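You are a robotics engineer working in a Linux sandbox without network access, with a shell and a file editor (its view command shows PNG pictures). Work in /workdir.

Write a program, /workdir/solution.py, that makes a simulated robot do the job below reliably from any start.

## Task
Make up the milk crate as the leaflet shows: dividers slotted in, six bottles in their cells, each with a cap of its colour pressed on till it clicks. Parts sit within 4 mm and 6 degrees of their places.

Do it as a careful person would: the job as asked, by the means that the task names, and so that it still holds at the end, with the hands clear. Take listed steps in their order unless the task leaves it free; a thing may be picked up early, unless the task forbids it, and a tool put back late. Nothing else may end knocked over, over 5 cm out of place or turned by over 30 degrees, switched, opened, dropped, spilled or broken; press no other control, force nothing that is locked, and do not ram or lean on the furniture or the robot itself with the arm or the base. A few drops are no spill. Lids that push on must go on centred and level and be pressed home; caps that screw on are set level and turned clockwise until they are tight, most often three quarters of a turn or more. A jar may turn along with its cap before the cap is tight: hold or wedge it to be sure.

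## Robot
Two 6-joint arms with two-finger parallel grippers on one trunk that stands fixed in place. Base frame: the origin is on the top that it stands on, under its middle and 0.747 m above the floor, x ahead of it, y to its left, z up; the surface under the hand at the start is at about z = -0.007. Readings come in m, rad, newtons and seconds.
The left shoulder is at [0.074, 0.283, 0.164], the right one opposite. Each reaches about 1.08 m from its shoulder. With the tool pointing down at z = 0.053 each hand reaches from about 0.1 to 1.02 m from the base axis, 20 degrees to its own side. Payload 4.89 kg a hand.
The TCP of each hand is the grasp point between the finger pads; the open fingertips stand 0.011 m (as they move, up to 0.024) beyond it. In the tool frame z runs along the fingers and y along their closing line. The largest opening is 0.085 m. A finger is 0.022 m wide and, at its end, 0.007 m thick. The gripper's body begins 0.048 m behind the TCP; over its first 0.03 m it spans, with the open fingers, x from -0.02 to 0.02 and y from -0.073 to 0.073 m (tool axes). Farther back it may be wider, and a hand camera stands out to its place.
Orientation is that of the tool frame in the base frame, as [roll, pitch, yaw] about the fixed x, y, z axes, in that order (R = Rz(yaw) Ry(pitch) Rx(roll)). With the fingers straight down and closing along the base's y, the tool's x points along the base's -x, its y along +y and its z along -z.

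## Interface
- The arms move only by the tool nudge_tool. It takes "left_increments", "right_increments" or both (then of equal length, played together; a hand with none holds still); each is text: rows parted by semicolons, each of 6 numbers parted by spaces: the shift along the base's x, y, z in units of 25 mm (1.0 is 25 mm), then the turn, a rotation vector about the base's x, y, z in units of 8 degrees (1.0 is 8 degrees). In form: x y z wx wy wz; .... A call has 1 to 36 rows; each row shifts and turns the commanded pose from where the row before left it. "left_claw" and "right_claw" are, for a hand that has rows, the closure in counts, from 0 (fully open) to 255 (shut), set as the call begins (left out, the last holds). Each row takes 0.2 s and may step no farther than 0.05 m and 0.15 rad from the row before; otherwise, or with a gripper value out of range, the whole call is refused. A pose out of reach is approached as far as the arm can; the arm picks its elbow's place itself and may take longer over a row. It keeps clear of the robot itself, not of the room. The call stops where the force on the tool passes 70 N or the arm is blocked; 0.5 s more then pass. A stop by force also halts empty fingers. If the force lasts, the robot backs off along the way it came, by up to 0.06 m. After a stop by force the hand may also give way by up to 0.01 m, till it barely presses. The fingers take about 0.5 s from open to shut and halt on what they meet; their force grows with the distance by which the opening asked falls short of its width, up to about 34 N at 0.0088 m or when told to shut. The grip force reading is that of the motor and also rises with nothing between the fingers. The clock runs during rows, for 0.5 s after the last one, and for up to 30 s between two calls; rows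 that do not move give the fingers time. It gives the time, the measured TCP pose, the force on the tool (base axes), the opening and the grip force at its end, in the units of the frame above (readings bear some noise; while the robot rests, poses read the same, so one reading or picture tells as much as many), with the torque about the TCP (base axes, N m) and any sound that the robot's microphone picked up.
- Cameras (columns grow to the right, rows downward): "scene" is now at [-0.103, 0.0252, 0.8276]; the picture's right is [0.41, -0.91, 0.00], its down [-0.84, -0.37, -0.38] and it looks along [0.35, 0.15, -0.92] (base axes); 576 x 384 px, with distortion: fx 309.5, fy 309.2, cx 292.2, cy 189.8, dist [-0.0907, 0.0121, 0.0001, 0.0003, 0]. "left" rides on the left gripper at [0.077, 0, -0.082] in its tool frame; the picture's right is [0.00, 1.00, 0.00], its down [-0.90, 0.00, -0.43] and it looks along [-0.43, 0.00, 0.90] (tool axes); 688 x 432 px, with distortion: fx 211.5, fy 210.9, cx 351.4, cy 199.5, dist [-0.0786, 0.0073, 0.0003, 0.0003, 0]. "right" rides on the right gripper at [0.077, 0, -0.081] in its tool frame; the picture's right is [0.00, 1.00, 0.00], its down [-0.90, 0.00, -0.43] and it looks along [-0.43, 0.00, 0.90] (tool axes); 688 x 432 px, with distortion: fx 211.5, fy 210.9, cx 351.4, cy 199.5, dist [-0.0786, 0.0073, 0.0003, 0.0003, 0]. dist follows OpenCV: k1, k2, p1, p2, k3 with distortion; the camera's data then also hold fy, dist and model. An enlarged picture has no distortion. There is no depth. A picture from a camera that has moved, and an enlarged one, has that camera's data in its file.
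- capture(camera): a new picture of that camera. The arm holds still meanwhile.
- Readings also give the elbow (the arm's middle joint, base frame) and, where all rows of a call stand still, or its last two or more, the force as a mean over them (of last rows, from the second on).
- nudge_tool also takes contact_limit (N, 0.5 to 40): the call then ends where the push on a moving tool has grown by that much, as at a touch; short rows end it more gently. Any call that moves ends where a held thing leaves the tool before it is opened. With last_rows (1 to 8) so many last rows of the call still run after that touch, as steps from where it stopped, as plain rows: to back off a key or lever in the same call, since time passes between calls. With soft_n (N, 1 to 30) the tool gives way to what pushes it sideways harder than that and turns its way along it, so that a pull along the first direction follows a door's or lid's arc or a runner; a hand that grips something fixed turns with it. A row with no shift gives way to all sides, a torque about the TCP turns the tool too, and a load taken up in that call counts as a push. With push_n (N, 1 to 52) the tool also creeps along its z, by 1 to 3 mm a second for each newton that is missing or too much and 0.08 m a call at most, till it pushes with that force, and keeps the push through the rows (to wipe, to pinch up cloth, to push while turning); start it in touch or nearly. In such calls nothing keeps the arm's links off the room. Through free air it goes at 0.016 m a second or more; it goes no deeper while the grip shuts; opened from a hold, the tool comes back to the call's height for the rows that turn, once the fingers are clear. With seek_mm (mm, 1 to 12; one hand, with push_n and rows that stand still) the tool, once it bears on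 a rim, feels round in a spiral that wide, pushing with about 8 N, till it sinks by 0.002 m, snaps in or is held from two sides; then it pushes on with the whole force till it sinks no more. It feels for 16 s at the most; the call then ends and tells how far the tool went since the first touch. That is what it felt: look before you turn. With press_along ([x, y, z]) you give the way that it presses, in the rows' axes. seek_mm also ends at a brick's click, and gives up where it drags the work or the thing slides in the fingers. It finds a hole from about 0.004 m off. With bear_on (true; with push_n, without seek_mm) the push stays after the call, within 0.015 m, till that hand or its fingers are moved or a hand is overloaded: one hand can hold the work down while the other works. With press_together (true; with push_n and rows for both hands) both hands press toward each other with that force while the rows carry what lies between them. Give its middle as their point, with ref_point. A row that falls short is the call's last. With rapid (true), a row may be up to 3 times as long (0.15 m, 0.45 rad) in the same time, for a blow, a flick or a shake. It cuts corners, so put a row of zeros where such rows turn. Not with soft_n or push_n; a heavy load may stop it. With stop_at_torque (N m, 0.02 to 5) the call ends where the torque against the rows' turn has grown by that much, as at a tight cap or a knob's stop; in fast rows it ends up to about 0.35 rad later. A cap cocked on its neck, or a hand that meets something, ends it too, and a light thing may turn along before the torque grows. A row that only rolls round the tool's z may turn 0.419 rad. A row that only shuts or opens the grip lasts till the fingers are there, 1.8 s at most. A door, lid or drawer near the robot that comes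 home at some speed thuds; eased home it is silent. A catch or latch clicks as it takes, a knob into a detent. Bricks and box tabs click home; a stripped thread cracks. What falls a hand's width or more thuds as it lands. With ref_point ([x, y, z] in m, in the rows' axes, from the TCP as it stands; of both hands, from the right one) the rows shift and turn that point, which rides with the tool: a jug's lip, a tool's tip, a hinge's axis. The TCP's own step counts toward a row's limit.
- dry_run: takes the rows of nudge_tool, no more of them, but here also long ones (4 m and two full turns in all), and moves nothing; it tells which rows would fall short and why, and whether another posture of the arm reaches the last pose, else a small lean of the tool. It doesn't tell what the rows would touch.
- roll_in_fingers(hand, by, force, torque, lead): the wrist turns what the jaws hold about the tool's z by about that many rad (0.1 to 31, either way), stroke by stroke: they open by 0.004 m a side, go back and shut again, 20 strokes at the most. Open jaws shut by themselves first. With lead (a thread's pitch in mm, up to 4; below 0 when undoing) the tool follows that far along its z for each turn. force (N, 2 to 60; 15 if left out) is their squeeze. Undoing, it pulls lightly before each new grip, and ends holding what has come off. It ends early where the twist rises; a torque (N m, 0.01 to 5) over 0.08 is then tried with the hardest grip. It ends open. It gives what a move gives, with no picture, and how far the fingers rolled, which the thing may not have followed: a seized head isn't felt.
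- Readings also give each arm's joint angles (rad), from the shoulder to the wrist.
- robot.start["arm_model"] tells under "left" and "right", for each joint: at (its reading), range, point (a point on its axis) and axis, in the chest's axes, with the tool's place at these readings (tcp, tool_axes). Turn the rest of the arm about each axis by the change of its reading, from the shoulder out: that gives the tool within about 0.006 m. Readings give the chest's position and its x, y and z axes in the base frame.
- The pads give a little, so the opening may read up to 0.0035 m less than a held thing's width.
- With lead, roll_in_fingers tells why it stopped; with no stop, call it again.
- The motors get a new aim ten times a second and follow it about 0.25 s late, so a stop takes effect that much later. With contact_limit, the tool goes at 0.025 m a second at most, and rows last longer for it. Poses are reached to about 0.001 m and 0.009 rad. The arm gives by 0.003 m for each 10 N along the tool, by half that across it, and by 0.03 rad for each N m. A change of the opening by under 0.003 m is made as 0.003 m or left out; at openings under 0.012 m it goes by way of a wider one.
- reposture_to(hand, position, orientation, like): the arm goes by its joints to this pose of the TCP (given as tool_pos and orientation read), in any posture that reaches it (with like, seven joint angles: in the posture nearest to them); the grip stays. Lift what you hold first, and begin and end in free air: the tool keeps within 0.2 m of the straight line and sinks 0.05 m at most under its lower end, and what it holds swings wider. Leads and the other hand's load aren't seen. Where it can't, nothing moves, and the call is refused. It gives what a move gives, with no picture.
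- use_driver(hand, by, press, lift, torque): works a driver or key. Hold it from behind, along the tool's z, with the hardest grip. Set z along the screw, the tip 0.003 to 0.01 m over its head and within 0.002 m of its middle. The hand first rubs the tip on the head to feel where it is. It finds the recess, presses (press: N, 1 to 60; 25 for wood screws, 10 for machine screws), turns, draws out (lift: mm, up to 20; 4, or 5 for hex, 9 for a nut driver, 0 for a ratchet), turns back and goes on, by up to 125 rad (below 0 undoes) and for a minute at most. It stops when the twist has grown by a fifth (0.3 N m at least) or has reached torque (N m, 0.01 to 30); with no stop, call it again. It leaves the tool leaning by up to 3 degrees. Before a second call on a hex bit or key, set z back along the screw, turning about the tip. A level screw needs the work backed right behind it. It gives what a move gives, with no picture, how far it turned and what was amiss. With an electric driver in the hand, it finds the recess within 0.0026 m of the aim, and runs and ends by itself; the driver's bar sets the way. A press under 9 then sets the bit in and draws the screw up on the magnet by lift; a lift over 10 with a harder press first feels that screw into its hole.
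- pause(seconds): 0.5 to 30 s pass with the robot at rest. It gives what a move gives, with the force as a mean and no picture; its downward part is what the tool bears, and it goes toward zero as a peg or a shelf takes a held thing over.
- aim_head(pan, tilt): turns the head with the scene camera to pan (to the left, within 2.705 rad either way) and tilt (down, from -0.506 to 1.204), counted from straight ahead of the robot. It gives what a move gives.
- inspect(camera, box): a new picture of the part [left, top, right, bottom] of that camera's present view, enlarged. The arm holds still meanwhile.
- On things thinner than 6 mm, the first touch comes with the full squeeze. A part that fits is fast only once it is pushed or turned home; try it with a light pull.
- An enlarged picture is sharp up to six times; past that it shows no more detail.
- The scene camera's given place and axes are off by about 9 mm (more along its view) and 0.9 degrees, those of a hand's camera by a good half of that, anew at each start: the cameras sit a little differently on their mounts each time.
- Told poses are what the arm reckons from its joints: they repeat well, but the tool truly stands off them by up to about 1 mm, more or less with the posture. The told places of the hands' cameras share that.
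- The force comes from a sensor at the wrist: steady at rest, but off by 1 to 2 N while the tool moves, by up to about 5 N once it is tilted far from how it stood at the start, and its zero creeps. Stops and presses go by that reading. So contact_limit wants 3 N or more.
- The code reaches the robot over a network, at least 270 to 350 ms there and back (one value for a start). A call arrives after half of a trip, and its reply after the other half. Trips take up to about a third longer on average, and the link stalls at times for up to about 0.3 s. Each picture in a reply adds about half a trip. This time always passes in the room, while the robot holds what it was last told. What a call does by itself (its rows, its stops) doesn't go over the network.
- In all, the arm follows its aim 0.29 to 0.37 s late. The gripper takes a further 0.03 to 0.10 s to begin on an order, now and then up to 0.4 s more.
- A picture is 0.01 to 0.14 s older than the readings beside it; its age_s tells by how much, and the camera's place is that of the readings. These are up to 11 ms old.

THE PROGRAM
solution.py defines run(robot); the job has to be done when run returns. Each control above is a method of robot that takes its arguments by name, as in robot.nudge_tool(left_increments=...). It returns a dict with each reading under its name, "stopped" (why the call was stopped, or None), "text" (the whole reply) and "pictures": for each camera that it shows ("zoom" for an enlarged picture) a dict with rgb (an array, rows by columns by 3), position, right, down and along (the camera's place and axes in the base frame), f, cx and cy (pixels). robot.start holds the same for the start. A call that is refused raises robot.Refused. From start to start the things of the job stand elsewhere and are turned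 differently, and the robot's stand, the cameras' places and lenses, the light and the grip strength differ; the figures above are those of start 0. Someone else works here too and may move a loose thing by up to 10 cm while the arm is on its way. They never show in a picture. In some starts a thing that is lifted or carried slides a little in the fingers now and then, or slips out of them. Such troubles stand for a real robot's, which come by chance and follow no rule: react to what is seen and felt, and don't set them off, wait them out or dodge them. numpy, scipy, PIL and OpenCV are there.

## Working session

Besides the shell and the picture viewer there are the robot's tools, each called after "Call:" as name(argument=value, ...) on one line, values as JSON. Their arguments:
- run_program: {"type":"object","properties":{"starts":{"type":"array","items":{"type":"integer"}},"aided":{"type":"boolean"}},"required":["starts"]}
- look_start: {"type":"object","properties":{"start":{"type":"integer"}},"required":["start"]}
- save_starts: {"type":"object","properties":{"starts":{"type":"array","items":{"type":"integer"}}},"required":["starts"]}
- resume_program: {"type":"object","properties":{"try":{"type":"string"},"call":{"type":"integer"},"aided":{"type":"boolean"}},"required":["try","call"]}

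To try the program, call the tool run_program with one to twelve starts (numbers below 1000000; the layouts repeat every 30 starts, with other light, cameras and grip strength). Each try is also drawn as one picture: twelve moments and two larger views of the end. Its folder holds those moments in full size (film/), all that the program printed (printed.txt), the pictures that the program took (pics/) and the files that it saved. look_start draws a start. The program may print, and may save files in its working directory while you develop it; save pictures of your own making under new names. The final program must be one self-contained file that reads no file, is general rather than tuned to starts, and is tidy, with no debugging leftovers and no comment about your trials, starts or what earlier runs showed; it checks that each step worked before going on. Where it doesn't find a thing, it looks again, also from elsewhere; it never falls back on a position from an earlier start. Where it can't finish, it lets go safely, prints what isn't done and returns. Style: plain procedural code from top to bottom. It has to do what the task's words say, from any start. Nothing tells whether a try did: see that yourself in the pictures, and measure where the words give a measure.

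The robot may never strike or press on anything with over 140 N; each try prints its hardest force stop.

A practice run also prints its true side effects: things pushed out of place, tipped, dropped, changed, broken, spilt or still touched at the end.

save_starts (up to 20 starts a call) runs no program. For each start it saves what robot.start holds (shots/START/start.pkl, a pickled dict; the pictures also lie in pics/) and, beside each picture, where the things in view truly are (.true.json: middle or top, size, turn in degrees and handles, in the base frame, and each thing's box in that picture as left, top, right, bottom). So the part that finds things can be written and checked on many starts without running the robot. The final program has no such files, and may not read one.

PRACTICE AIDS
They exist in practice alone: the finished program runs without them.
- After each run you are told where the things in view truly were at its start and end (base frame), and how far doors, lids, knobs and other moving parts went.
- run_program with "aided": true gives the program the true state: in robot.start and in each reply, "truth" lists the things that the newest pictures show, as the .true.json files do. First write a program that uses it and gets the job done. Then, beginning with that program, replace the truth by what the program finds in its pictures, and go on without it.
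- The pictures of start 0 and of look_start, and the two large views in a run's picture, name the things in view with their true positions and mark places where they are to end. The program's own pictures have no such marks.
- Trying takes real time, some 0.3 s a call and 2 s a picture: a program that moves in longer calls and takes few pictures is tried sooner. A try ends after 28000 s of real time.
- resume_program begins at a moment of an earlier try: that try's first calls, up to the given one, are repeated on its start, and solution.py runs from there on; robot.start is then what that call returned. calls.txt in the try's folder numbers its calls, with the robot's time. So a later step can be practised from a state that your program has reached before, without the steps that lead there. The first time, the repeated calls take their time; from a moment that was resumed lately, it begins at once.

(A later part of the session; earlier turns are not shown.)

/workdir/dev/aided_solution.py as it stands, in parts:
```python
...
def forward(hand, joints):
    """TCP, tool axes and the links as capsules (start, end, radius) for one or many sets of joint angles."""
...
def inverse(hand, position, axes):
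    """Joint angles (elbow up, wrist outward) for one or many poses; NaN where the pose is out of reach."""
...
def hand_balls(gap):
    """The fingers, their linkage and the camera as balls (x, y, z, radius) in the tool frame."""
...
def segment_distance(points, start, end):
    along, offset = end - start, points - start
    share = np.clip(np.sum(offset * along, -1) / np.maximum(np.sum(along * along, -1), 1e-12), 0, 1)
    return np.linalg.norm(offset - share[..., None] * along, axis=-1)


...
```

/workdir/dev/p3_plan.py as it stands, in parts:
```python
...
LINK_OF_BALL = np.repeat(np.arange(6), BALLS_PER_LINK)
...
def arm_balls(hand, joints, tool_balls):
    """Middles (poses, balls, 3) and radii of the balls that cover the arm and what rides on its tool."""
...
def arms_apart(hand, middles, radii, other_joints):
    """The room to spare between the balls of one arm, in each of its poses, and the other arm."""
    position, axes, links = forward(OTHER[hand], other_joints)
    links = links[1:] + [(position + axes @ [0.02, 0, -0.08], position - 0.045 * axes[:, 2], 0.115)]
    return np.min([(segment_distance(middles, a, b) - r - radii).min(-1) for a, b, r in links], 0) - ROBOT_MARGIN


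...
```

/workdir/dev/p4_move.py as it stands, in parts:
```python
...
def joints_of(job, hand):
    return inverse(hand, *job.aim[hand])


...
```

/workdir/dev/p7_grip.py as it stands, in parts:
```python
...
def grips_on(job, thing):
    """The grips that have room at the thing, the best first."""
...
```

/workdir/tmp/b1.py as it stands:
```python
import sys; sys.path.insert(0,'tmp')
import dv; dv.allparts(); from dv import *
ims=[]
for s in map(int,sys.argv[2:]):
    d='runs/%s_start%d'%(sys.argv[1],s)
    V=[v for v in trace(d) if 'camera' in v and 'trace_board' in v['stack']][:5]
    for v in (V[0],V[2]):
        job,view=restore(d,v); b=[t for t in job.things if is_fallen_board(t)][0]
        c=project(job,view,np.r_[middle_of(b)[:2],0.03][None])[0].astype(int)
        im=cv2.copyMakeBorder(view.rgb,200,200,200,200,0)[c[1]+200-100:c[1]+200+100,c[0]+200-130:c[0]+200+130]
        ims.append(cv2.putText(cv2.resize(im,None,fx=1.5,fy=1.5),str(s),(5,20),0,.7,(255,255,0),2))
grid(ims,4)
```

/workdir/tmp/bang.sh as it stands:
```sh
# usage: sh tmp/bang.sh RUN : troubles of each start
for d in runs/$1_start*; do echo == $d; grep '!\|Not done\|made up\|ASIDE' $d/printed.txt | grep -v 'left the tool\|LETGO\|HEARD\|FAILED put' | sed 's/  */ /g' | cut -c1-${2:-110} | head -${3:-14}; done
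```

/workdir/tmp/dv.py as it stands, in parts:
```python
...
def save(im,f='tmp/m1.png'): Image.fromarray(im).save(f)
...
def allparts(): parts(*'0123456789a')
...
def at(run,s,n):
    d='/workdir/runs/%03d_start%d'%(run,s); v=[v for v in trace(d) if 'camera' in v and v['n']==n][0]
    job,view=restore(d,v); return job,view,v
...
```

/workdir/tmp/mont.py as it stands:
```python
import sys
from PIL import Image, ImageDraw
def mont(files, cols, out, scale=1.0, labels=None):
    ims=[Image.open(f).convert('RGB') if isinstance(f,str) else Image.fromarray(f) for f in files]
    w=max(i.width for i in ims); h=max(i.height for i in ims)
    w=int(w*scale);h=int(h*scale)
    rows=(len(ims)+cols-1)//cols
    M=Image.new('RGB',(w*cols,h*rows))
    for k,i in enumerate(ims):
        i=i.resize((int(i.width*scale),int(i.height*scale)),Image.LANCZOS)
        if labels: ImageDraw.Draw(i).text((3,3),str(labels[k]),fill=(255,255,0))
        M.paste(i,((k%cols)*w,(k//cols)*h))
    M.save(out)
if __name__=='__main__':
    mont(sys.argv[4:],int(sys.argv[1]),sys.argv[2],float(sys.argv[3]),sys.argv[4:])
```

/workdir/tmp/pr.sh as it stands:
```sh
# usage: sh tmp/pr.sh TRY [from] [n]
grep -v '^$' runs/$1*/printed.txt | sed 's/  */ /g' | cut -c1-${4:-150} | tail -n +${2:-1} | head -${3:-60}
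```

Call:
run_program(starts=[202,203,204,205,206,207,209,210], aided=true)

```text
start 202: the program ran to its end; ended at 593 s after 267 calls; force stops 0; side effects: none; picture: runs/035_start202/film.png
truly, at the start (base frame, m): milk crate middle [0.396, 0.17, 0.027], turned -177.0 degrees; long divider middle [0.426, -0.164, 0.039], turned -106.0 degrees; short divider middle [0.339, -0.139, 0.039], turned -106.0 degrees; short divider middle [0.382, -0.151, 0.039], turned -106.0 degrees; whole milk bottle middle [0.242, 0.446, 0.067], turned 72.0 degrees; whole milk bottle middle [0.141, 0.028, 0.067], turned -99.0 degrees; semi-skimmed milk bottle middle [0.198, 0.574, 0.067], turned 115.0 degrees; semi-skimmed milk bottle middle [0.468, 0.344, 0.067], turned 149.0 degrees; skimmed milk bottle middle [0.325, 0.349, 0.067], turned -137.0 degrees; skimmed milk bottle middle [0.458, 0.029, 0.067], turned 63.0 degrees; blue bottle cap middle [0.097, -0.167, 0.001], turned 143.0 degrees; blue bottle cap middle [0.367, 0.047, 0.001], turned 69.0 degrees; green bottle cap middle [0.222, -0.268, 0.001], turned -57.0 degrees; green bottle cap middle [0.238, 0.069, 0.001], turned -157.0 degrees; red bottle cap middle [0.186, 0.182, 0.001], turned 7.0 degrees; red bottle cap middle [0.348, -0.027, 0.001], turned 74.0 degrees
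truly, at the end (base frame, m): milk crate middle [0.396, 0.17, 0.027], turned -177.0 degrees; long divider middle [0.434, -0.046, 0.0], turned -49.0 degrees; short divider middle [0.339, -0.139, 0.039], turned -106.0 degrees; short divider middle [0.382, -0.151, 0.039], turned -106.0 degrees; whole milk bottle middle [0.2, -0.1, 0.067], turned 47.0 degrees; whole milk bottle middle [0.141, 0.028, 0.067], turned -99.0 degrees; semi-skimmed milk bottle middle [0.481, -0.32, 0.067], turned 67.0 degrees; semi-skimmed milk bottle middle [0.468, 0.344, 0.067], turned 149.0 degrees; skimmed milk bottle middle [0.325, 0.349, 0.067], turned -137.0 degrees; skimmed milk bottle middle [0.458, 0.029, 0.067], turned 63.0 degrees; blue bottle cap middle [0.097, -0.167, 0.001], turned 143.0 degrees; blue bottle cap middle [0.366, 0.048, 0.001], turned 68.0 degrees; green bottle cap middle [0.222, -0.268, 0.001], turned -57.0 degrees; green bottle cap middle [0.238, 0.069, 0.001], turned -157.0 degrees; red bottle cap middle [0.186, 0.182, 0.001], turned 7.0 degrees; red bottle cap middle [0.31, -0.061, 0.001], turned 80.0 degrees

start 203: the program ran to its end; ended at 1033 s after 526 calls; force stops 0; side effects: none; picture: runs/035_start203/film.png
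truly, at the start (base frame, m): milk crate middle [0.394, -0.035, 0.028], turned 97.0 degrees; long divider middle [0.46, -0.296, 0.04], turned -100.0 degrees; short divider middle [0.371, -0.281, 0.04], turned -100.0 degrees; short divider middle [0.416, -0.289, 0.04], turned -100.0 degrees; whole milk bottle middle [0.541, 0.322, 0.068], turned 89.0 degrees; whole milk bottle middle [0.219, 0.22, 0.068], turned -133.0 degrees; semi-skimmed milk bottle middle [0.325, 0.431, 0.068], turned 46.0 degrees; semi-skimmed milk bottle middle [0.477, 0.174, 0.068], turned 23.0 degrees; skimmed milk bottle middle [0.388, 0.152, 0.068], turned -172.0 degrees; skimmed milk bottle middle [0.261, 0.339, 0.068], turned 108.0 degrees; blue bottle cap middle [0.236, -0.103, 0.002], turned -171.0 degrees; blue bottle cap middle [0.148, -0.016, 0.002], turned -54.0 degrees; green bottle cap middle [0.164, -0.338, 0.002], turned -4.0 degrees; green bottle cap middle [0.065, -0.148, 0.002], turned -119.0 degrees; red bottle cap middle [0.241, 0.049, 0.002], turned -17.0 degrees; red bottle cap middle [0.171, -0.229, 0.002], turned -180.0 degrees
truly, at the end (base frame, m): milk crate middle [0.394, -0.035, 0.028], turned 96.0 degrees; long divider middle [0.394, -0.035, 0.04], turned -84.0 degrees; short divider middle [0.391, -0.003, 0.04], turned 6.0 degrees; short divider middle [0.398, -0.067, 0.04], turned 6.0 degrees; whole milk bottle middle [0.42, 0.032, 0.076], turned 144.0 degrees; whole milk bottle middle [0.356, 0.025, 0.076], turned -157.0 degrees; semi-skimmed milk bottle middle [0.362, -0.038, 0.076], turned -19.0 degrees; semi-skimmed milk bottle middle [0.427, -0.03, 0.076], turned -10.0 degrees; skimmed milk bottle middle [0.37, -0.103, 0.076], turned 172.0 degrees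; skimmed milk bottle middle [0.434, -0.097, 0.076], turned -23.0 degrees; blue bottle cap middle [0.42, 0.032, 0.145], turned -151.0 degrees; blue bottle cap middle [0.356, 0.025, 0.145], turned -66.0 degrees; green bottle cap middle [0.362, -0.038, 0.145], turned 19.0 degrees; green bottle cap middle [0.427, -0.03, 0.145], turned -158.0 degrees; red bottle cap middle [0.434, -0.097, 0.145], turned -8.0 degrees; red bottle cap middle [0.37, -0.103, 0.145], turned 174.0 degrees

start 204: the program ran to its end; ended at 1012 s after 534 calls; force stops 0; side effects: none; picture: runs/035_start204/film.png
truly, at the start (base frame, m): milk crate middle [0.385, 0.083, 0.031], turned -94.0 degrees; long divider middle [0.33, -0.179, 0.043], turned -101.0 degrees; short divider middle [0.242, -0.162, 0.043], turned -101.0 degrees; short divider middle [0.286, -0.17, 0.043], turned -101.0 degrees; whole milk bottle middle [0.25, 0.429, 0.071], turned 18.0 degrees; whole milk bottle middle [0.212, 0.14, 0.071], turned -169.0 degrees; semi-skimmed milk bottle middle [0.285, 0.514, 0.071], turned -89.0 degrees; semi-skimmed milk bottle middle [0.415, 0.418, 0.071], turned 15.0 degrees; skimmed milk bottle middle [0.17, 0.241, 0.071], turned 169.0 degrees; skimmed milk bottle middle [0.32, 0.286, 0.071], turned 167.0 degrees; blue bottle cap middle [0.009, -0.297, 0.005], turned 131.0 degrees; blue bottle cap middle [0.269, -0.057, 0.005], turned -70.0 degrees; green bottle cap middle [0.107, 0.072, 0.005], turned -50.0 degrees; green bottle cap middle [0.081, -0.076, 0.005], turned 83.0 degrees; red bottle cap middle [0.071, -0.218, 0.005], turned 1.0 degrees; red bottle cap middle [0.207, 0.001, 0.005], turned -25.0 degrees
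truly, at the end (base frame, m): milk crate middle [0.384, 0.083, 0.031], turned -94.0 degrees; long divider middle [0.384, 0.083, 0.043], turned -94.0 degrees; short divider middle [0.387, 0.115, 0.043], turned -5.0 degrees; short divider middle [0.382, 0.051, 0.043], turned -4.0 degrees; whole milk bottle middle [0.422, 0.144, 0.079], turned -134.0 degrees; whole milk bottle middle [0.356, 0.149, 0.079], turned -162.0 degrees; semi-skimmed milk bottle middle [0.416, 0.082, 0.079], turned 116.0 degrees; semi-skimmed milk bottle middle [0.35, 0.086, 0.079], turned -49.0 degrees; skimmed milk bottle middle [0.411, 0.017, 0.079], turned 148.0 degrees; skimmed milk bottle middle [0.347, 0.021, 0.079], turned 144.0 degrees; blue bottle cap middle [0.356, 0.149, 0.148], turned -102.0 degrees; blue bottle cap middle [0.422, 0.144, 0.148], turned -44.0 degrees; green bottle cap middle [0.35, 0.086, 0.148], turned -10.0 degrees; green bottle cap middle [0.416, 0.082, 0.148], turned 108.0 degrees; red bottle cap middle [0.347, 0.021, 0.148], turned 11.0 degrees; red bottle cap middle [0.411, 0.017, 0.148], turned 1.0 degrees

start 205: the program ran to its end; ended at 1073 s after 531 calls; force stops 0; side effects: none; picture: runs/035_start205/film.png
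truly, at the start (base frame, m): milk crate middle [0.236, -0.101, 0.024], turned -62.0 degrees; long divider middle [0.486, -0.223, 0.036], turned -57.0 degrees; short divider middle [0.41, -0.272, 0.036], turned -57.0 degrees; short divider middle [0.448, -0.248, 0.036], turned -57.0 degrees; whole milk bottle middle [0.099, 0.064, 0.064], turned 53.0 degrees; whole milk bottle middle [0.035, -0.097, 0.064], turned -49.0 degrees; semi-skimmed milk bottle middle [0.041, 0.144, 0.064], turned -152.0 degrees; semi-skimmed milk bottle middle [-0.055, -0.13, 0.064], turned 149.0 degrees; skimmed milk bottle middle [0.21, 0.27, 0.064], turned 179.0 degrees; skimmed milk bottle middle [0.382, -0.084, 0.064], turned 39.0 degrees; blue bottle cap middle [0.296, 0.061, -0.002], turned -118.0 degrees; blue bottle cap middle [0.222, -0.385, -0.002], turned 27.0 degrees; green bottle cap middle [0.304, -0.329, -0.002], turned 140.0 degrees; green bottle cap middle [0.335, -0.525, -0.002], turned 57.0 degrees; red bottle cap middle [0.107, -0.208, -0.002], turned 133.0 degrees; red bottle cap middle [0.129, -0.289, -0.002], turned -27.0 degrees
truly, at the end (base frame, m): milk crate middle [0.234, -0.102, 0.024], turned -61.0 degrees; long divider middle [0.234, -0.102, 0.036], turned -61.0 degrees; short divider middle [0.218, -0.075, 0.036], turned 29.0 degrees; short divider middle [0.25, -0.131, 0.036], turned -151.0 degrees; whole milk bottle middle [0.174, -0.063, 0.072], turned 17.0 degrees; whole milk bottle middle [0.231, -0.031, 0.072], turned -94.0 degrees; semi-skimmed milk bottle middle [0.26, -0.087, 0.072], turned 179.0 degrees; semi-skimmed milk bottle middle [0.204, -0.117, 0.072], turned 114.0 degrees; skimmed milk bottle middle [0.292, -0.143, 0.072], turned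 84.0 degrees; skimmed milk bottle middle [0.235, -0.174, 0.072], turned -18.0 degrees; blue bottle cap middle [0.231, -0.031, 0.142], turned -123.0 degrees; blue bottle cap middle [0.222, -0.385, -0.002], turned 27.0 degrees; green bottle cap middle [0.309, -0.212, -0.002], turned 162.0 degrees; green bottle cap middle [0.288, -0.612, -0.002], turned 62.0 degrees; red bottle cap middle [0.107, -0.208, -0.002], turned 133.0 degrees; red bottle cap middle [0.129, -0.289, -0.002], turned -27.0 degrees

start 206: the program ran to its end; ended at 1074 s after 548 calls; force stops 0; side effects: none; picture: runs/035_start206/film.png
truly, at the start (base frame, m): milk crate middle [0.275, -0.046, 0.024], turned -95.0 degrees; long divider middle [0.32, -0.34, 0.036], turned -112.0 degrees; short divider middle [0.237, -0.306, 0.036], turned -112.0 degrees; short divider middle [0.278, -0.323, 0.036], turned -112.0 degrees; whole milk bottle middle [0.303, 0.466, 0.064], turned -74.0 degrees; whole milk bottle middle [0.333, 0.121, 0.064], turned 144.0 degrees; semi-skimmed milk bottle middle [0.218, 0.321, 0.064], turned 58.0 degrees; semi-skimmed milk bottle middle [0.388, 0.372, 0.064], turned -23.0 degrees; skimmed milk bottle middle [0.256, 0.215, 0.064], turned 93.0 degrees; skimmed milk bottle middle [0.366, 0.232, 0.064], turned -95.0 degrees; blue bottle cap middle [0.039, -0.088, -0.002], turned 2.0 degrees; blue bottle cap middle [0.136, -0.151, -0.002], turned -31.0 degrees; green bottle cap middle [0.408, -0.321, -0.002], turned -24.0 degrees; green bottle cap middle [0.125, -0.253, -0.002], turned -163.0 degrees; red bottle cap middle [0.104, 0.054, -0.002], turned 117.0 degrees; red bottle cap middle [0.4, -0.144, -0.002], turned -119.0 degrees
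truly, at the end (base frame, m): milk crate middle [0.274, -0.045, 0.024], turned -95.0 degrees; long divider middle [0.274, -0.046, 0.036], turned -95.0 degrees; short divider middle [0.277, -0.014, 0.036], turned -5.0 degrees; short divider middle [0.271, -0.077, 0.036], turned -7.0 degrees; whole milk bottle middle [0.247, 0.02, 0.072], turned 24.0 degrees; whole milk bottle middle [0.311, 0.016, 0.072], turned 123.0 degrees; semi-skimmed milk bottle middle [0.307, -0.049, 0.072], turned -35.0 degrees; semi-skimmed milk bottle middle [0.241, -0.042, 0.072], turned -165.0 degrees; skimmed milk bottle middle [0.236, -0.107, 0.072], turned 64.0 degrees; skimmed milk bottle middle [0.3, -0.113, 0.072], turned -133.0 degrees; blue bottle cap middle [0.247, 0.02, 0.141], turned -60.0 degrees; blue bottle cap middle [0.311, 0.016, 0.141], turned -6.0 degrees; green bottle cap middle [0.307, -0.049, 0.141], turned 15.0 degrees; green bottle cap middle [0.241, -0.042, 0.141], turned -143.0 degrees; red bottle cap middle [0.236, -0.107, 0.141], turned 126.0 degrees; red bottle cap middle [0.3, -0.113, 0.141], turned -124.0 degrees

start 207: the program ran to its end; ended at 1047 s after 556 calls; force stops 0; side effects: none; picture: runs/035_start207/film.png
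truly, at the start (base frame, m): milk crate middle [0.317, -0.027, 0.026], turned -87.0 degrees; long divider middle [0.492, -0.338, 0.038], turned -92.0 degrees; short divider middle [0.402, -0.335, 0.038], turned -92.0 degrees; short divider middle [0.447, -0.336, 0.038], turned -92.0 degrees; whole milk bottle middle [0.137, -0.059, 0.066], turned 27.0 degrees; whole milk bottle middle [0.471, 0.201, 0.066], turned 151.0 degrees; semi-skimmed milk bottle middle [0.302, 0.308, 0.066], turned 134.0 degrees; semi-skimmed milk bottle middle [0.134, 0.179, 0.066], turned -33.0 degrees; skimmed milk bottle middle [0.324, 0.159, 0.066], turned 168.0 degrees; skimmed milk bottle middle [0.462, -0.065, 0.066], turned -166.0 degrees; blue bottle cap middle [0.139, -0.278, 0.0], turned 61.0 degrees; blue bottle cap middle [0.419, -0.198, 0.0], turned 95.0 degrees; green bottle cap middle [0.277, -0.316, 0.0], turned 1.0 degrees; green bottle cap middle [0.332, -0.45, 0.0], turned -125.0 degrees; red bottle cap middle [0.173, -0.147, 0.0], turned -165.0 degrees; leaflet middle [0.629, -0.09, 0.125], turned -88.0 degrees
truly, at the end (base frame, m): milk crate middle [0.317, -0.028, 0.026], turned -88.0 degrees; long divider middle [0.317, -0.028, 0.038], turned -88.0 degrees; short divider middle [0.315, 0.003, 0.038], turned 2.0 degrees; short divider middle [0.318, -0.06, 0.038], turned 2.0 degrees; whole milk bottle middle [0.347, 0.036, 0.074], turned 13.0 degrees; whole milk bottle middle [0.282, 0.035, 0.074], turned 138.0 degrees; semi-skimmed milk bottle middle [0.284, -0.028, 0.074], turned 125.0 degrees; semi-skimmed milk bottle middle [0.35, -0.027, 0.074], turned -52.0 degrees; skimmed milk bottle middle [0.286, -0.093, 0.074], turned 152.0 degrees; skimmed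 milk bottle middle [0.352, -0.092, 0.074], turned 123.0 degrees; blue bottle cap middle [0.282, 0.035, 0.143], turned 79.0 degrees; blue bottle cap middle [0.347, 0.036, 0.143], turned 117.0 degrees; green bottle cap middle [0.284, -0.028, 0.143], turned 3.0 degrees; green bottle cap middle [0.35, -0.027, 0.143], turned -50.0 degrees; red bottle cap middle [0.215, -0.422, 0.0], turned -152.0 degrees; red bottle cap middle [0.352, -0.092, 0.143], turned -168.0 degrees

start 209: the program ran to its end; ended at 517 s after 248 calls; force stops 0; side effects: none; picture: runs/035_start209/film.png
truly, at the start (base frame, m): milk crate middle [0.345, -0.146, 0.023], turned -178.0 degrees; long divider middle [0.437, -0.393, 0.035], turned -87.0 degrees; short divider middle [0.347, -0.398, 0.035], turned -87.0 degrees; short divider middle [0.392, -0.396, 0.035], turned -87.0 degrees; whole milk bottle middle [0.177, 0.033, 0.063], turned 39.0 degrees; whole milk bottle middle [0.317, 0.102, 0.063], turned 85.0 degrees; semi-skimmed milk bottle middle [0.022, 0.151, 0.063], turned -64.0 degrees; semi-skimmed milk bottle middle [0.492, 0.267, 0.063], turned -163.0 degrees; skimmed milk bottle middle [0.267, 0.22, 0.063], turned 159.0 degrees; skimmed milk bottle middle [0.377, -0.007, 0.063], turned 145.0 degrees; blue bottle cap middle [0.127, -0.237, -0.003], turned -93.0 degrees; blue bottle cap middle [0.154, -0.139, -0.003], turned -175.0 degrees; green bottle cap middle [0.213, -0.42, -0.003], turned -15.0 degrees; green bottle cap middle [0.207, -0.533, -0.003], turned 0.0 degrees; red bottle cap middle [0.257, -0.036, -0.003], turned 93.0 degrees; red bottle cap middle [0.29, -0.585, -0.003], turned -171.0 degrees
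truly, at the end (base frame, m): milk crate middle [0.344, -0.146, 0.023], turned -178.0 degrees; long divider middle [0.344, -0.146, 0.035], turned 2.0 degrees; short divider middle [0.376, -0.145, 0.035], turned -89.0 degrees; short divider middle [0.453, -0.41, 0.013], turned 95.0 degrees; whole milk bottle middle [0.177, 0.033, 0.063], turned 39.0 degrees; whole milk bottle middle [0.317, 0.102, 0.063], turned 85.0 degrees; semi-skimmed milk bottle middle [0.022, 0.151, 0.063], turned -64.0 degrees; semi-skimmed milk bottle middle [0.492, 0.267, 0.063], turned -163.0 degrees; skimmed milk bottle middle [0.267, 0.22, 0.063], turned 159.0 degrees; skimmed milk bottle middle [0.377, -0.007, 0.063], turned 145.0 degrees; blue bottle cap middle [0.127, -0.237, -0.003], turned -93.0 degrees; blue bottle cap middle [0.154, -0.139, -0.003], turned -175.0 degrees; green bottle cap middle [0.213, -0.42, -0.003], turned -15.0 degrees; green bottle cap middle [0.207, -0.533, -0.003], turned 0.0 degrees; red bottle cap middle [0.257, -0.036, -0.003], turned 93.0 degrees; red bottle cap middle [0.29, -0.585, -0.003], turned -171.0 degrees

start 210: the program ran to its end; ended at 1053 s after 533 calls; force stops 0; side effects: none; picture: runs/035_start210/film.png
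truly, at the start (base frame, m): milk crate middle [0.395, 0.071, 0.025], turned -86.0 degrees; long divider middle [0.49, -0.156, 0.037], turned -92.0 degrees; short divider middle [0.4, -0.153, 0.037], turned -92.0 degrees; short divider middle [0.445, -0.154, 0.037], turned -92.0 degrees; whole milk bottle middle [0.401, 0.381, 0.065], turned -32.0 degrees; whole milk bottle middle [0.234, -0.042, 0.065], turned -14.0 degrees; semi-skimmed milk bottle middle [0.411, 0.273, 0.065], turned -160.0 degrees; semi-skimmed milk bottle middle [0.169, 0.487, 0.065], turned 67.0 degrees; blue bottle cap middle [0.174, 0.195, -0.001], turned -27.0 degrees; blue bottle cap middle [0.256, 0.158, -0.001], turned -173.0 degrees; green bottle cap middle [0.436, -0.279, -0.001], turned -30.0 degrees; green bottle cap middle [0.135, -0.122, -0.001], turned 75.0 degrees; red bottle cap middle [0.232, -0.181, -0.001], turned -94.0 degrees; red bottle cap middle [0.319, -0.243, -0.001], turned 157.0 degrees; leaflet middle [0.926, 0.396, 0.124], turned 94.0 degrees; divider rack middle [0.445, -0.154, 0.004], turned -92.0 degrees
truly, at the end (base frame, m): milk crate middle [0.396, 0.071, 0.025], turned -86.0 degrees; long divider middle [0.397, 0.072, 0.037], turned -86.0 degrees; short divider middle [0.395, 0.103, 0.037], turned 4.0 degrees; short divider middle [0.399, 0.04, 0.037], turned 4.0 degrees; whole milk bottle middle [0.36, 0.133, 0.073], turned -29.0 degrees; whole milk bottle middle [0.423, 0.137, 0.073], turned -30.0 degrees; semi-skimmed milk bottle middle [0.363, 0.069, 0.073], turned -174.0 degrees; semi-skimmed milk bottle middle [0.431, 0.074, 0.073], turned 174.0 degrees; skimmed milk bottle middle [0.368, 0.004, 0.073], turned 98.0 degrees; skimmed milk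 bottle middle [0.433, 0.009, 0.073], turned -177.0 degrees; blue bottle cap middle [0.36, 0.133, 0.142], turned -44.0 degrees; blue bottle cap middle [0.423, 0.137, 0.142], turned -153.0 degrees; green bottle cap middle [0.363, 0.069, 0.142], turned 20.0 degrees; green bottle cap middle [0.431, 0.074, 0.142], turned 110.0 degrees; red bottle cap middle [0.433, 0.009, 0.142], turned -71.0 degrees; red bottle cap middle [0.368, 0.004, 0.142], turned 171.0 degrees
```

```bash
cd /workdir; sed -i "s/grep -v 'left the tool'/grep -v 'left the tool\\\\|LETGO\\\\|HEARD\\\\|FAILED put'/" tmp/bang.sh; sh tmp/bang.sh 035 120 18
```

```text
== runs/035_start202
 140.9 #64 !DROP long divider [ 0.442 -0.089 0.186]
 147.3 #68 !SEARCH []
 170.6 #82 !MOVED red cap [ 0.346 -0.027 0.002] [ 0.31 -0.061 0.002] err 0.2 -0.4 0.6
 192.5 #94 !BOARD True 6 [ 0.434 -0.045 0.001] 94 err -0.4 0.9 0.6 yaw -54.4 tilt 93
 192.5 #94 --- blue bottle left cost 1.2 [ 0.242 0.446 -0.005] -> [ 0.2 -0.1 -0.005] ASIDE cpu 55
 274.7 #127 !BOARD True 6 [ 0.433 -0.045 0. ] 94 err -0.9 0.5 0.2 yaw -53.6 tilt 93
 274.7 #127 --- green bottle left cost 0.0 [ 0.199 0.575 -0.005] -> [ 0.34 -0.32 -0.005] ASIDE cpu 67
 301.6 #136 !DROP bottle [0.198 0.573 0.144]
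 308.0 #140 !SEARCH ['bottle']
 355.9 #167 !BOARD True 6 [ 0.433 -0.046 0.001] 94 err -0.8 0.4 0.5 yaw -53.5 tilt 93
 355.9 #167 --- green bottle left cost 0.0 [ 0.197 0.575 -0.005] -> [ 0.48 -0.32 -0.005] ASIDE cpu 80
 443.1 #201 !BOARD True 6 [ 0.433 -0.045 0. ] 94 err -0.8 0.6 0.4 yaw -53.4 tilt 93
 443.1 #201 !FAILED advance [0.0473, 0.0853]
 443.1 #201 !SEARCH []
 500.3 #227 !BOARD True 6 [ 0.433 -0.046 0. ] 94 err -0.8 0.5 0.4 yaw -53.5 tilt 93
 500.3 #227 !FAILED advance [0.0853, 0.0853]
 500.3 #227 !SEARCH []
 557.4 #253 !BOARD True 6 [ 0.433 -0.045 0.001] 94 err -0.8 0.5 0.5 yaw -53.4 tilt 93
== runs/035_start203
 134.6 #63 !DROP long divider [ 0.46 -0.297 0.117]
 141.3 #67 !SEARCH []
 182.1 #91 !BOARD True 5 [ 0.461 -0.296 0.039] 1 err 0.7 -1.2 -0.8 yaw -0.3
 455.7 #225 !DROP bottle [0.541 0.322 0.145]
 461.8 #229 !SEARCH ['bottle']
 778.0 #397 !DROP cap [ 0.226 -0.205 0.19 ]
 784.8 #401 !SEARCH ['cap']
The crate is made up.
== runs/035_start204
 229.4 #116 !DROP short divider [ 0.24 -0.161 0.179]
 235.4 #120 !SEARCH []
 288.5 #148 !BOARD True 6 [ 0.236 -0.185 0.044] 1 err 0.9 -0.1 0.8 yaw -0.6
 449.8 #227 !DROP bottle [0.286 0.515 0.148]
 455.7 #231 !SEARCH ['bottle']
 717.8 #378 !DROP cap [ 0.268 -0.057 0.179]
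 724.2 #382 !SEARCH ['cap']
The crate is made up.
== runs/035_start205
 136.5 #64 !DROP long divider [ 0.333 -0.126 0.177]
 142.4 #68 !SEARCH []
 186.3 #94 !BOARD False 6 [ 0.333 -0.163 -0.008] 90 err -51.5 4.3 -40.5 yaw 0.0 tilt 17
 186.3 #94 !BOARD False 6 [ 0.333 -0.163 -0.008] 90 err -51.5 4.3 -40.5 yaw 0.0 tilt 17
 186.3 #94 --- red bottle right cost 0.0 [ 0.208 0.269 -0.008] -> [ 0.2 0.14 -0.008] ASIDE cpu 66
 279.7 #127 !BOARD False 6 [ 0.333 -0.163 -0.008] 90 err -51.5 4.3 -40.5 yaw 0.0 tilt 17
 279.7 #127 !BOARD False 6 [ 0.333 -0.163 -0.008] 90 err -51.5 4.3 -40.5 yaw 0.0 tilt 17
 279.7 #127 !FAILED advance [0.0851, 0.0848]
 279.7 #127 !SEARCH []
 358.2 #154 !BOARD True 6 [ 0.386 -0.167 0.033] 16 err 0.8 -0.0 0.2 yaw -0.8 tilt 17
 358.2 #154 --- long divider right cost 2.0 !MAKESHIFT 0.004 [ 0.378 -0.174 -0.002] -> [0. 0. 0.008] cpu 105
 386.0 #160 !FAILED pinch [0.0851, 0.0263]
 387.4 #161 !SEARCH []
 411.3 #175 !FAILED take [0.0851, 0.0851]
 432.7 #187 !BOARD True 6 [ 0.388 -0.171 0.033] 13 err 2.1 -3.7 0.2 yaw 0.6 tilt 15
 620.2 #280 !DROP bottle [ 0.327 -0.121 0.177]
 625.0 #283 !SEARCH ['bottle']
 849.5 #409 --- red bottle right cost 1.0 [ 0.348 -0.116 0.02 ] -> [ 0.16 0.1 -0.008] ASIDE cpu 132
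== runs/035_start206
 232.1 #116 !DROP short divider [ 0.236 -0.306 0.114]
 238.8 #120 !SEARCH []
 291.8 #146 !BOARD True 5 [ 0.243 -0.29 0.038] 0 err 0.5 -0.9 1.8 yaw -0.1
 542.9 #273 !DROP bottle [0.349 0.386 0.182]
 547.8 #276 !SEARCH ['bottle']
 613.2 #312 --- blue bottle right cost 2.0 [0.352 0.387 0.02 ] -> [ 0.4 0.16 -0.008] ASIDE cpu 63
 728.3 #365 !DROP cap [ 0.399 -0.143 0.173]
 734.7 #369 !SEARCH ['cap']
The crate is made up.
== runs/035_start207
 133.2 #64 !DROP long divider [ 0.465 -0.226 0.174]
 139.2 #68 !SEARCH []
 187.6 #95 !BOARD True 6 [ 0.467 -0.215 0.036] 3 err 1.2 -0.4 2.2 yaw 0.4 tilt 3
 407.9 #207 !DROP bottle [ 0.137 -0.06 0.175]
 412.6 #210 !SEARCH ['bottle']
 810.8 #427 !DROP cap [ 0.139 -0.279 0.175]
 817.0 #431 !SEARCH ['cap']
 952.5 #506 !REACH
 957.9 #508 !FAILED pinch [0.066, 0.0853]
 959.6 #509 !SEARCH ['cap']
 983.9 #523 !FAILED take [0.0848, 0.0853]
 997.4 #530 !REACH
1002.2 #532 !FAILED pinch [0.066, 0.0853]
1003.9 #533 !SEARCH ['cap']
1027.9 #547 !FAILED take [0.0848, 0.0853]
1041.5 #554 !REACH
1046.4 #556 !FAILED pinch [0.066, 0.0853]
1046.4 #556 !CAPPED
== runs/035_start209
 195.8 #93 !DROP short divider [ 0.404 -0.248 0.175]
 202.1 #97 !SEARCH []
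 252.2 #124 !BOARD True 6 [ 0.452 -0.411 0.012] 55 err -1.1 -0.6 -0.8 yaw -4.9 tilt 55
 339.0 #162 !BOARD True 5 [ 0.453 -0.41 0.014] 54 err -0.2 0.0 0.6 yaw -4.9 tilt 55
 339.0 #162 !FAILED advance [0.0851, 0.0848]
 339.0 #162 !SEARCH []
 388.4 #186 !BOARD True 5 [ 0.453 -0.41 0.013] 54 err -0.3 0.1 0.2 yaw -4.7 tilt 55
 388.4 #186 !FAILED advance [0.0851, 0.0848]
 388.4 #186 !SEARCH []
 436.8 #210 !BOARD True 5 [ 0.453 -0.41 0.013] 54 err -0.4 0.4 0.5 yaw -4.4 tilt 55
 436.8 #210 !FAILED advance [0.0851, 0.0848]
 436.8 #210 !SEARCH []
 484.7 #234 !BOARD True 5 [ 0.453 -0.41 0.013] 54 err -0.4 0.2 0.4 yaw -4.9 tilt 55
 484.7 #234 !FAILED advance [0.0851, 0.0848]
 484.7 #234 !SEARCH []
Not done: wood short divider, blue bottle, green bottle, red bottle, blue bottle, green bottle, red bottle, blue cap, bl
== runs/035_start210
 133.3 #63 !DROP long divider [ 0.489 -0.155 0.114]
 140.0 #67 !SEARCH []
 184.4 #93 !BOARD True 6 [ 0.49 -0.157 0.037] 1 err 0.7 0.7 -0.4 yaw -0.2
 361.9 #176 !FAILED take [0.0585, 0.0059]
 433.8 #209 !DROP bottle [0.229 0.405 0.098]
 440.2 #213 !SEARCH ['bottle']
 910.4 #458 !DROP cap [ 0.435 -0.279 0.11 ]
 917.5 #462 !SEARCH ['cap']
The crate is made up.
```

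```bash
cd /workdir && sh tmp/pr.sh 035_start205 1 400 | tail -22; sh tmp/pr.sh 035_start207 1 400 | grep -B4 -A1 -m1 REACH; sh tmp/pr.sh 035_start210 1 400 | grep -B4 -A3 -m1 'FAILED take'; sh tmp/pr.sh 035_start205 1 400 | grep -B4 -A1 -m1 'FAILED pinch'
```

```text
 959.7 #466 !SEARCH ['cap']
 980.6 #480 stock 7 True [] [('green cap', [0.308, -0.21, -0.001], '')]
 980.6 #480 --- blue cap right cost 0.0 [ 0.294 0.062 -0.008] -> [-0.064 0.032 0.144] cpu 141
 987.5 #482 measure close_in blue cap 0.58 by 2.3 err -0.0 -0.3 -1.5
 989.8 #484 measure close_in blue cap 0.74 by 0.4 err 0.2 0.1 -1.5
1002.3 #492 hold cap 0.87 by [-1.1 0. 1.1] -0.2 err -0.2 0.2 -0.1
1002.3 #492 measure sight blue bottle 0.90 by 1.6 err -0.0 0.9 -1.5
1016.0 #497 touch lower -0.4
1022.1 #502 measure press_home blue cap 0.77 by 0.7 err -0.6 0.5 -0.5
1027.4 #504 touch press 2.3
1030.2 #505 push 35 snap top 152.7
1030.2 #506 !STOP stopped in row 3 (right hand): the held thing left the tool; the commanded pose is now the measured one
1032.8 #507 --- green cap right cost 0.0 [ 0.338 -0.526 -0.008] -> [0. 0.032 0.144] cpu 144
1038.8 #509 measure close_in green cap 0.56 by 3.3 err -0.2 -0.1 -1.5
1041.2 #511 measure close_in green cap 0.73 by 0.9 err -0.1 0.8 -1.5
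1051.3 #516 !FAILED pinch [0.0851, 0.0664]
1053.1 #517 !SEARCH ['cap']
1072.5 #531 stock 7 True [] [('green cap', [0.29, -0.611, -0.001], '')]
1072.5 #531 !FAILED take [0.0851, 0.0851]
1072.5 #531 --- green cap right cost 0.0 [ 0.29 -0.611 -0.008] -> [0. 0.032 0.144] cpu 147
1072.5 #531 !CAPPED
1072.5 #531 end cpu 147
 942.3 #498 push 35 snap top 154.4
 945.0 #500 --- red cap left cost 1.0 [ 0.214 -0.422 -0.006] -> [ 0.064 -0.032 0.144] cpu 82
 948.6 #502 measure close_in red cap 0.50 by 1.6 err -0.7 0.3 -1.3
 950.9 #504 measure close_in red cap 0.69 by 0.8 err -0.8 -0.4 -1.3
 952.5 #506 !REACH
 955.2 #506 touch pinch 18.6
 355.4 #174 measure sits_well crate 0.81 by 0.2 err -0.6 -0.1 -0.5 yaw -0.3
 355.4 #174 measure sits_well short divider 0.77 by 0.1 err -0.7 -0.1 -0.5 yaw -0.2
 355.4 #174 --- green bottle left cost 2.4 [ 0.172 0.489 -0.007] -> [0. 0.032 0.008] cpu 53
 361.9 #176 measure close_in green bottle 0.50 by 4.2 err 0.1 -0.7 -0.6
 361.9 #176 !FAILED take [0.0585, 0.0059]
 361.9 #176 --- green bottle left cost 2.4 [ 0.169 0.486 -0.007] -> [0. 0.032 0.008] cpu 55
 366.1 #178 measure close_in green bottle 0.42 by 0.3 err -0.0 -0.7 -0.6
 368.1 #180 measure close_in green bottle 0.44 by 0.2 err -0.1 -0.5 -0.7
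 279.7 #127 !SEARCH []
 337.2 #142 stock 7 True [] []
 358.2 #154 !BOARD True 6 [ 0.386 -0.167 0.033] 16 err 0.8 -0.0 0.2 yaw -0.8 tilt 17
 358.2 #154 --- long divider right cost 2.0 !MAKESHIFT 0.004 [ 0.378 -0.174 -0.002] -> [0. 0. 0.008] cpu 105
 386.0 #160 !FAILED pinch [0.0851, 0.0263]
 387.4 #161 !SEARCH []
```

```bash
cd /workdir && python tmp/b1.py 035 202 205 209
```

```text
(no output)
```

View /workdir/tmp/m1.png

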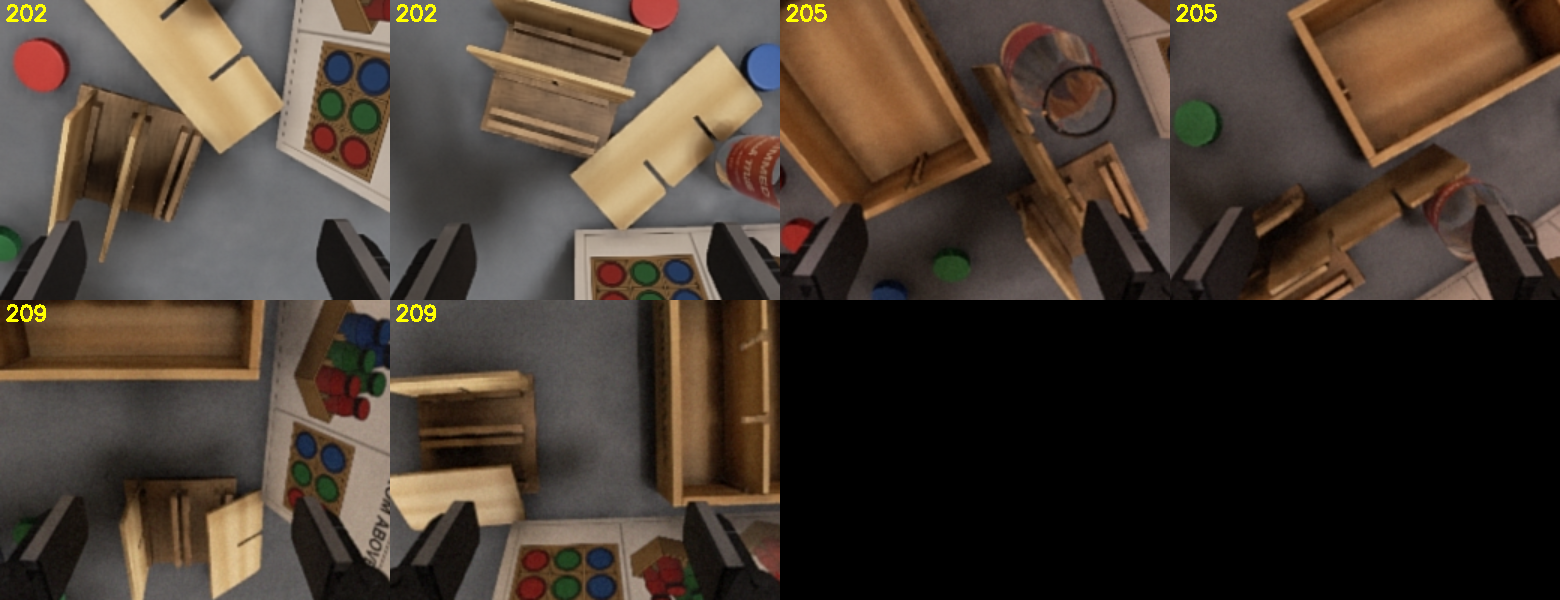

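```bash
cd /workdir && cat > tmp/b5.py <<'EOF'
import sys; sys.path.insert(0,'tmp')
import dv; dv.allparts(); from dv import *
job,view,v=at(35,207,504)
cap=[t for t in job.things if t.kind=='cap' and not t.done][0]
p,A=job.aim['left']; qo=joints_of(job,'right'); print(p,A,qo)
for d in (0,.03,.0414,.06):
    q=inverse('left',p+d*A[:,2],A); m,r,_=arm_balls('left',q,hand_balls(.066)); m=m[0]
    link=np.r_[LINK_OF_BALL,np.full(36,6)]
    print(d,q)
    for k,(a,b,rr) in enumerate(forward('right',qo)[2][:3]):
        D=segment_distance(m,a,b)-r-rr; print('  other link',k,[round(D[link==l].min()*1000) for l in range(1,7)],np.argmin(D[link==6]))
    print(arms_apart('left',*arm_balls('left',q,hand_balls(.066))[:2],qo))
for g in grips_on(job,cap)[:12]: print(g.hand,'%.1f'%g.cost,g.axes[:,2],g.axes[:,0])
print([ (round(g.cost,1),g.axes[:,2]) for g in grips_on(job,cap) if g.hand=='right'][:3])
save(view.rgb)
EOF
python tmp/b5.py
```

```text
[ 0.2199 -0.4097  0.0794] [[ 0.3378  0.9372 -0.0863]
 [ 0.9081 -0.3487 -0.2319]
 [-0.2474  0.     -0.9689]] [ 0.9424 -0.451   0.901   0.4505  1.5702 -0.1517]
0 [ 1.1718  0.8569  1.0974  2.1381  1.4004 -0.7394]
  other link 0 [402, 223, 130, 119, 58, 29] 12
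  other link 1 [339, 272, 170, 164, 157, 133] 14
  other link 2 [494, 452, 365, 322, 326, 412] 14
[0.1219]
0.03 [ 1.1782  0.9026  1.0911  2.1786  1.4016 -0.733 ]
  other link 0 [385, 208, 111, 98, 53, 23] 12
  other link 1 [323, 260, 156, 150, 155, 134] 14
  other link 2 [490, 460, 376, 333, 337, 432] 14
[0.1228]
0.0414 [ 1.1806  0.9206  1.0871  2.1931  1.402  -0.7306]
  other link 0 [378, 203, 104, 91, 51, 22] 12
  other link 1 [317, 256, 151, 145, 156, 135] 14
  other link 2 [488, 463, 380, 338, 342, 440] 14
[0.1241]
0.06 [ 1.1846  0.9509  1.0787  2.2156  1.4027 -0.7267]
  other link 0 [367, 195, 94, 80, 48, 18] 12
  other link 1 [307, 249, 143, 137, 155, 139] 14
  other link 2 [486, 469, 388, 346, 350, 453] 14
[0.1258]
left 1.1 [-0.0235 -0.2463 -0.9689] [ 0.0922  0.9645 -0.2474]
left 1.2 [-0.0865 -0.2318 -0.9689] [ 0.3387  0.9078 -0.2474]
left 1.2 [-0.1435 -0.2015 -0.9689] [ 0.5621  0.7892 -0.2474]
left 1.3 [-0.1908 -0.1575 -0.9689] [ 0.7472  0.6168 -0.2474]
left 1.4 [-0.2251 -0.1028 -0.9689] [ 0.8814  0.4024 -0.2474]
left 1.5 [-0.0865 -0.2318 -0.9689] [-0.3387 -0.9078  0.2474]
left 1.5 [-0.0235 -0.2463 -0.9689] [-0.0922 -0.9645  0.2474]
left 1.5 [-0.1435 -0.2015 -0.9689] [-0.5621 -0.7892  0.2474]
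left 1.5 [-0.1908 -0.1575 -0.9689] [-0.7472 -0.6168  0.2474]
left 1.6 [-0.2251 -0.1028 -0.9689] [-0.8814 -0.4024  0.2474]
left 1.6 [-0.244  -0.041  -0.9689] [ 0.9555  0.1606 -0.2474]
left 1.7 [-0.2463  0.0235 -0.9689] [ 0.9645 -0.0922 -0.2474]
[(np.float64(2.7), array([-0.4361, -0.1991, -0.8776])), (np.float64(2.7), array([-0.3697, -0.3052, -0.8776])), (np.float64(2.7), array([-0.4728, -0.0795, -0.8776]))]
```

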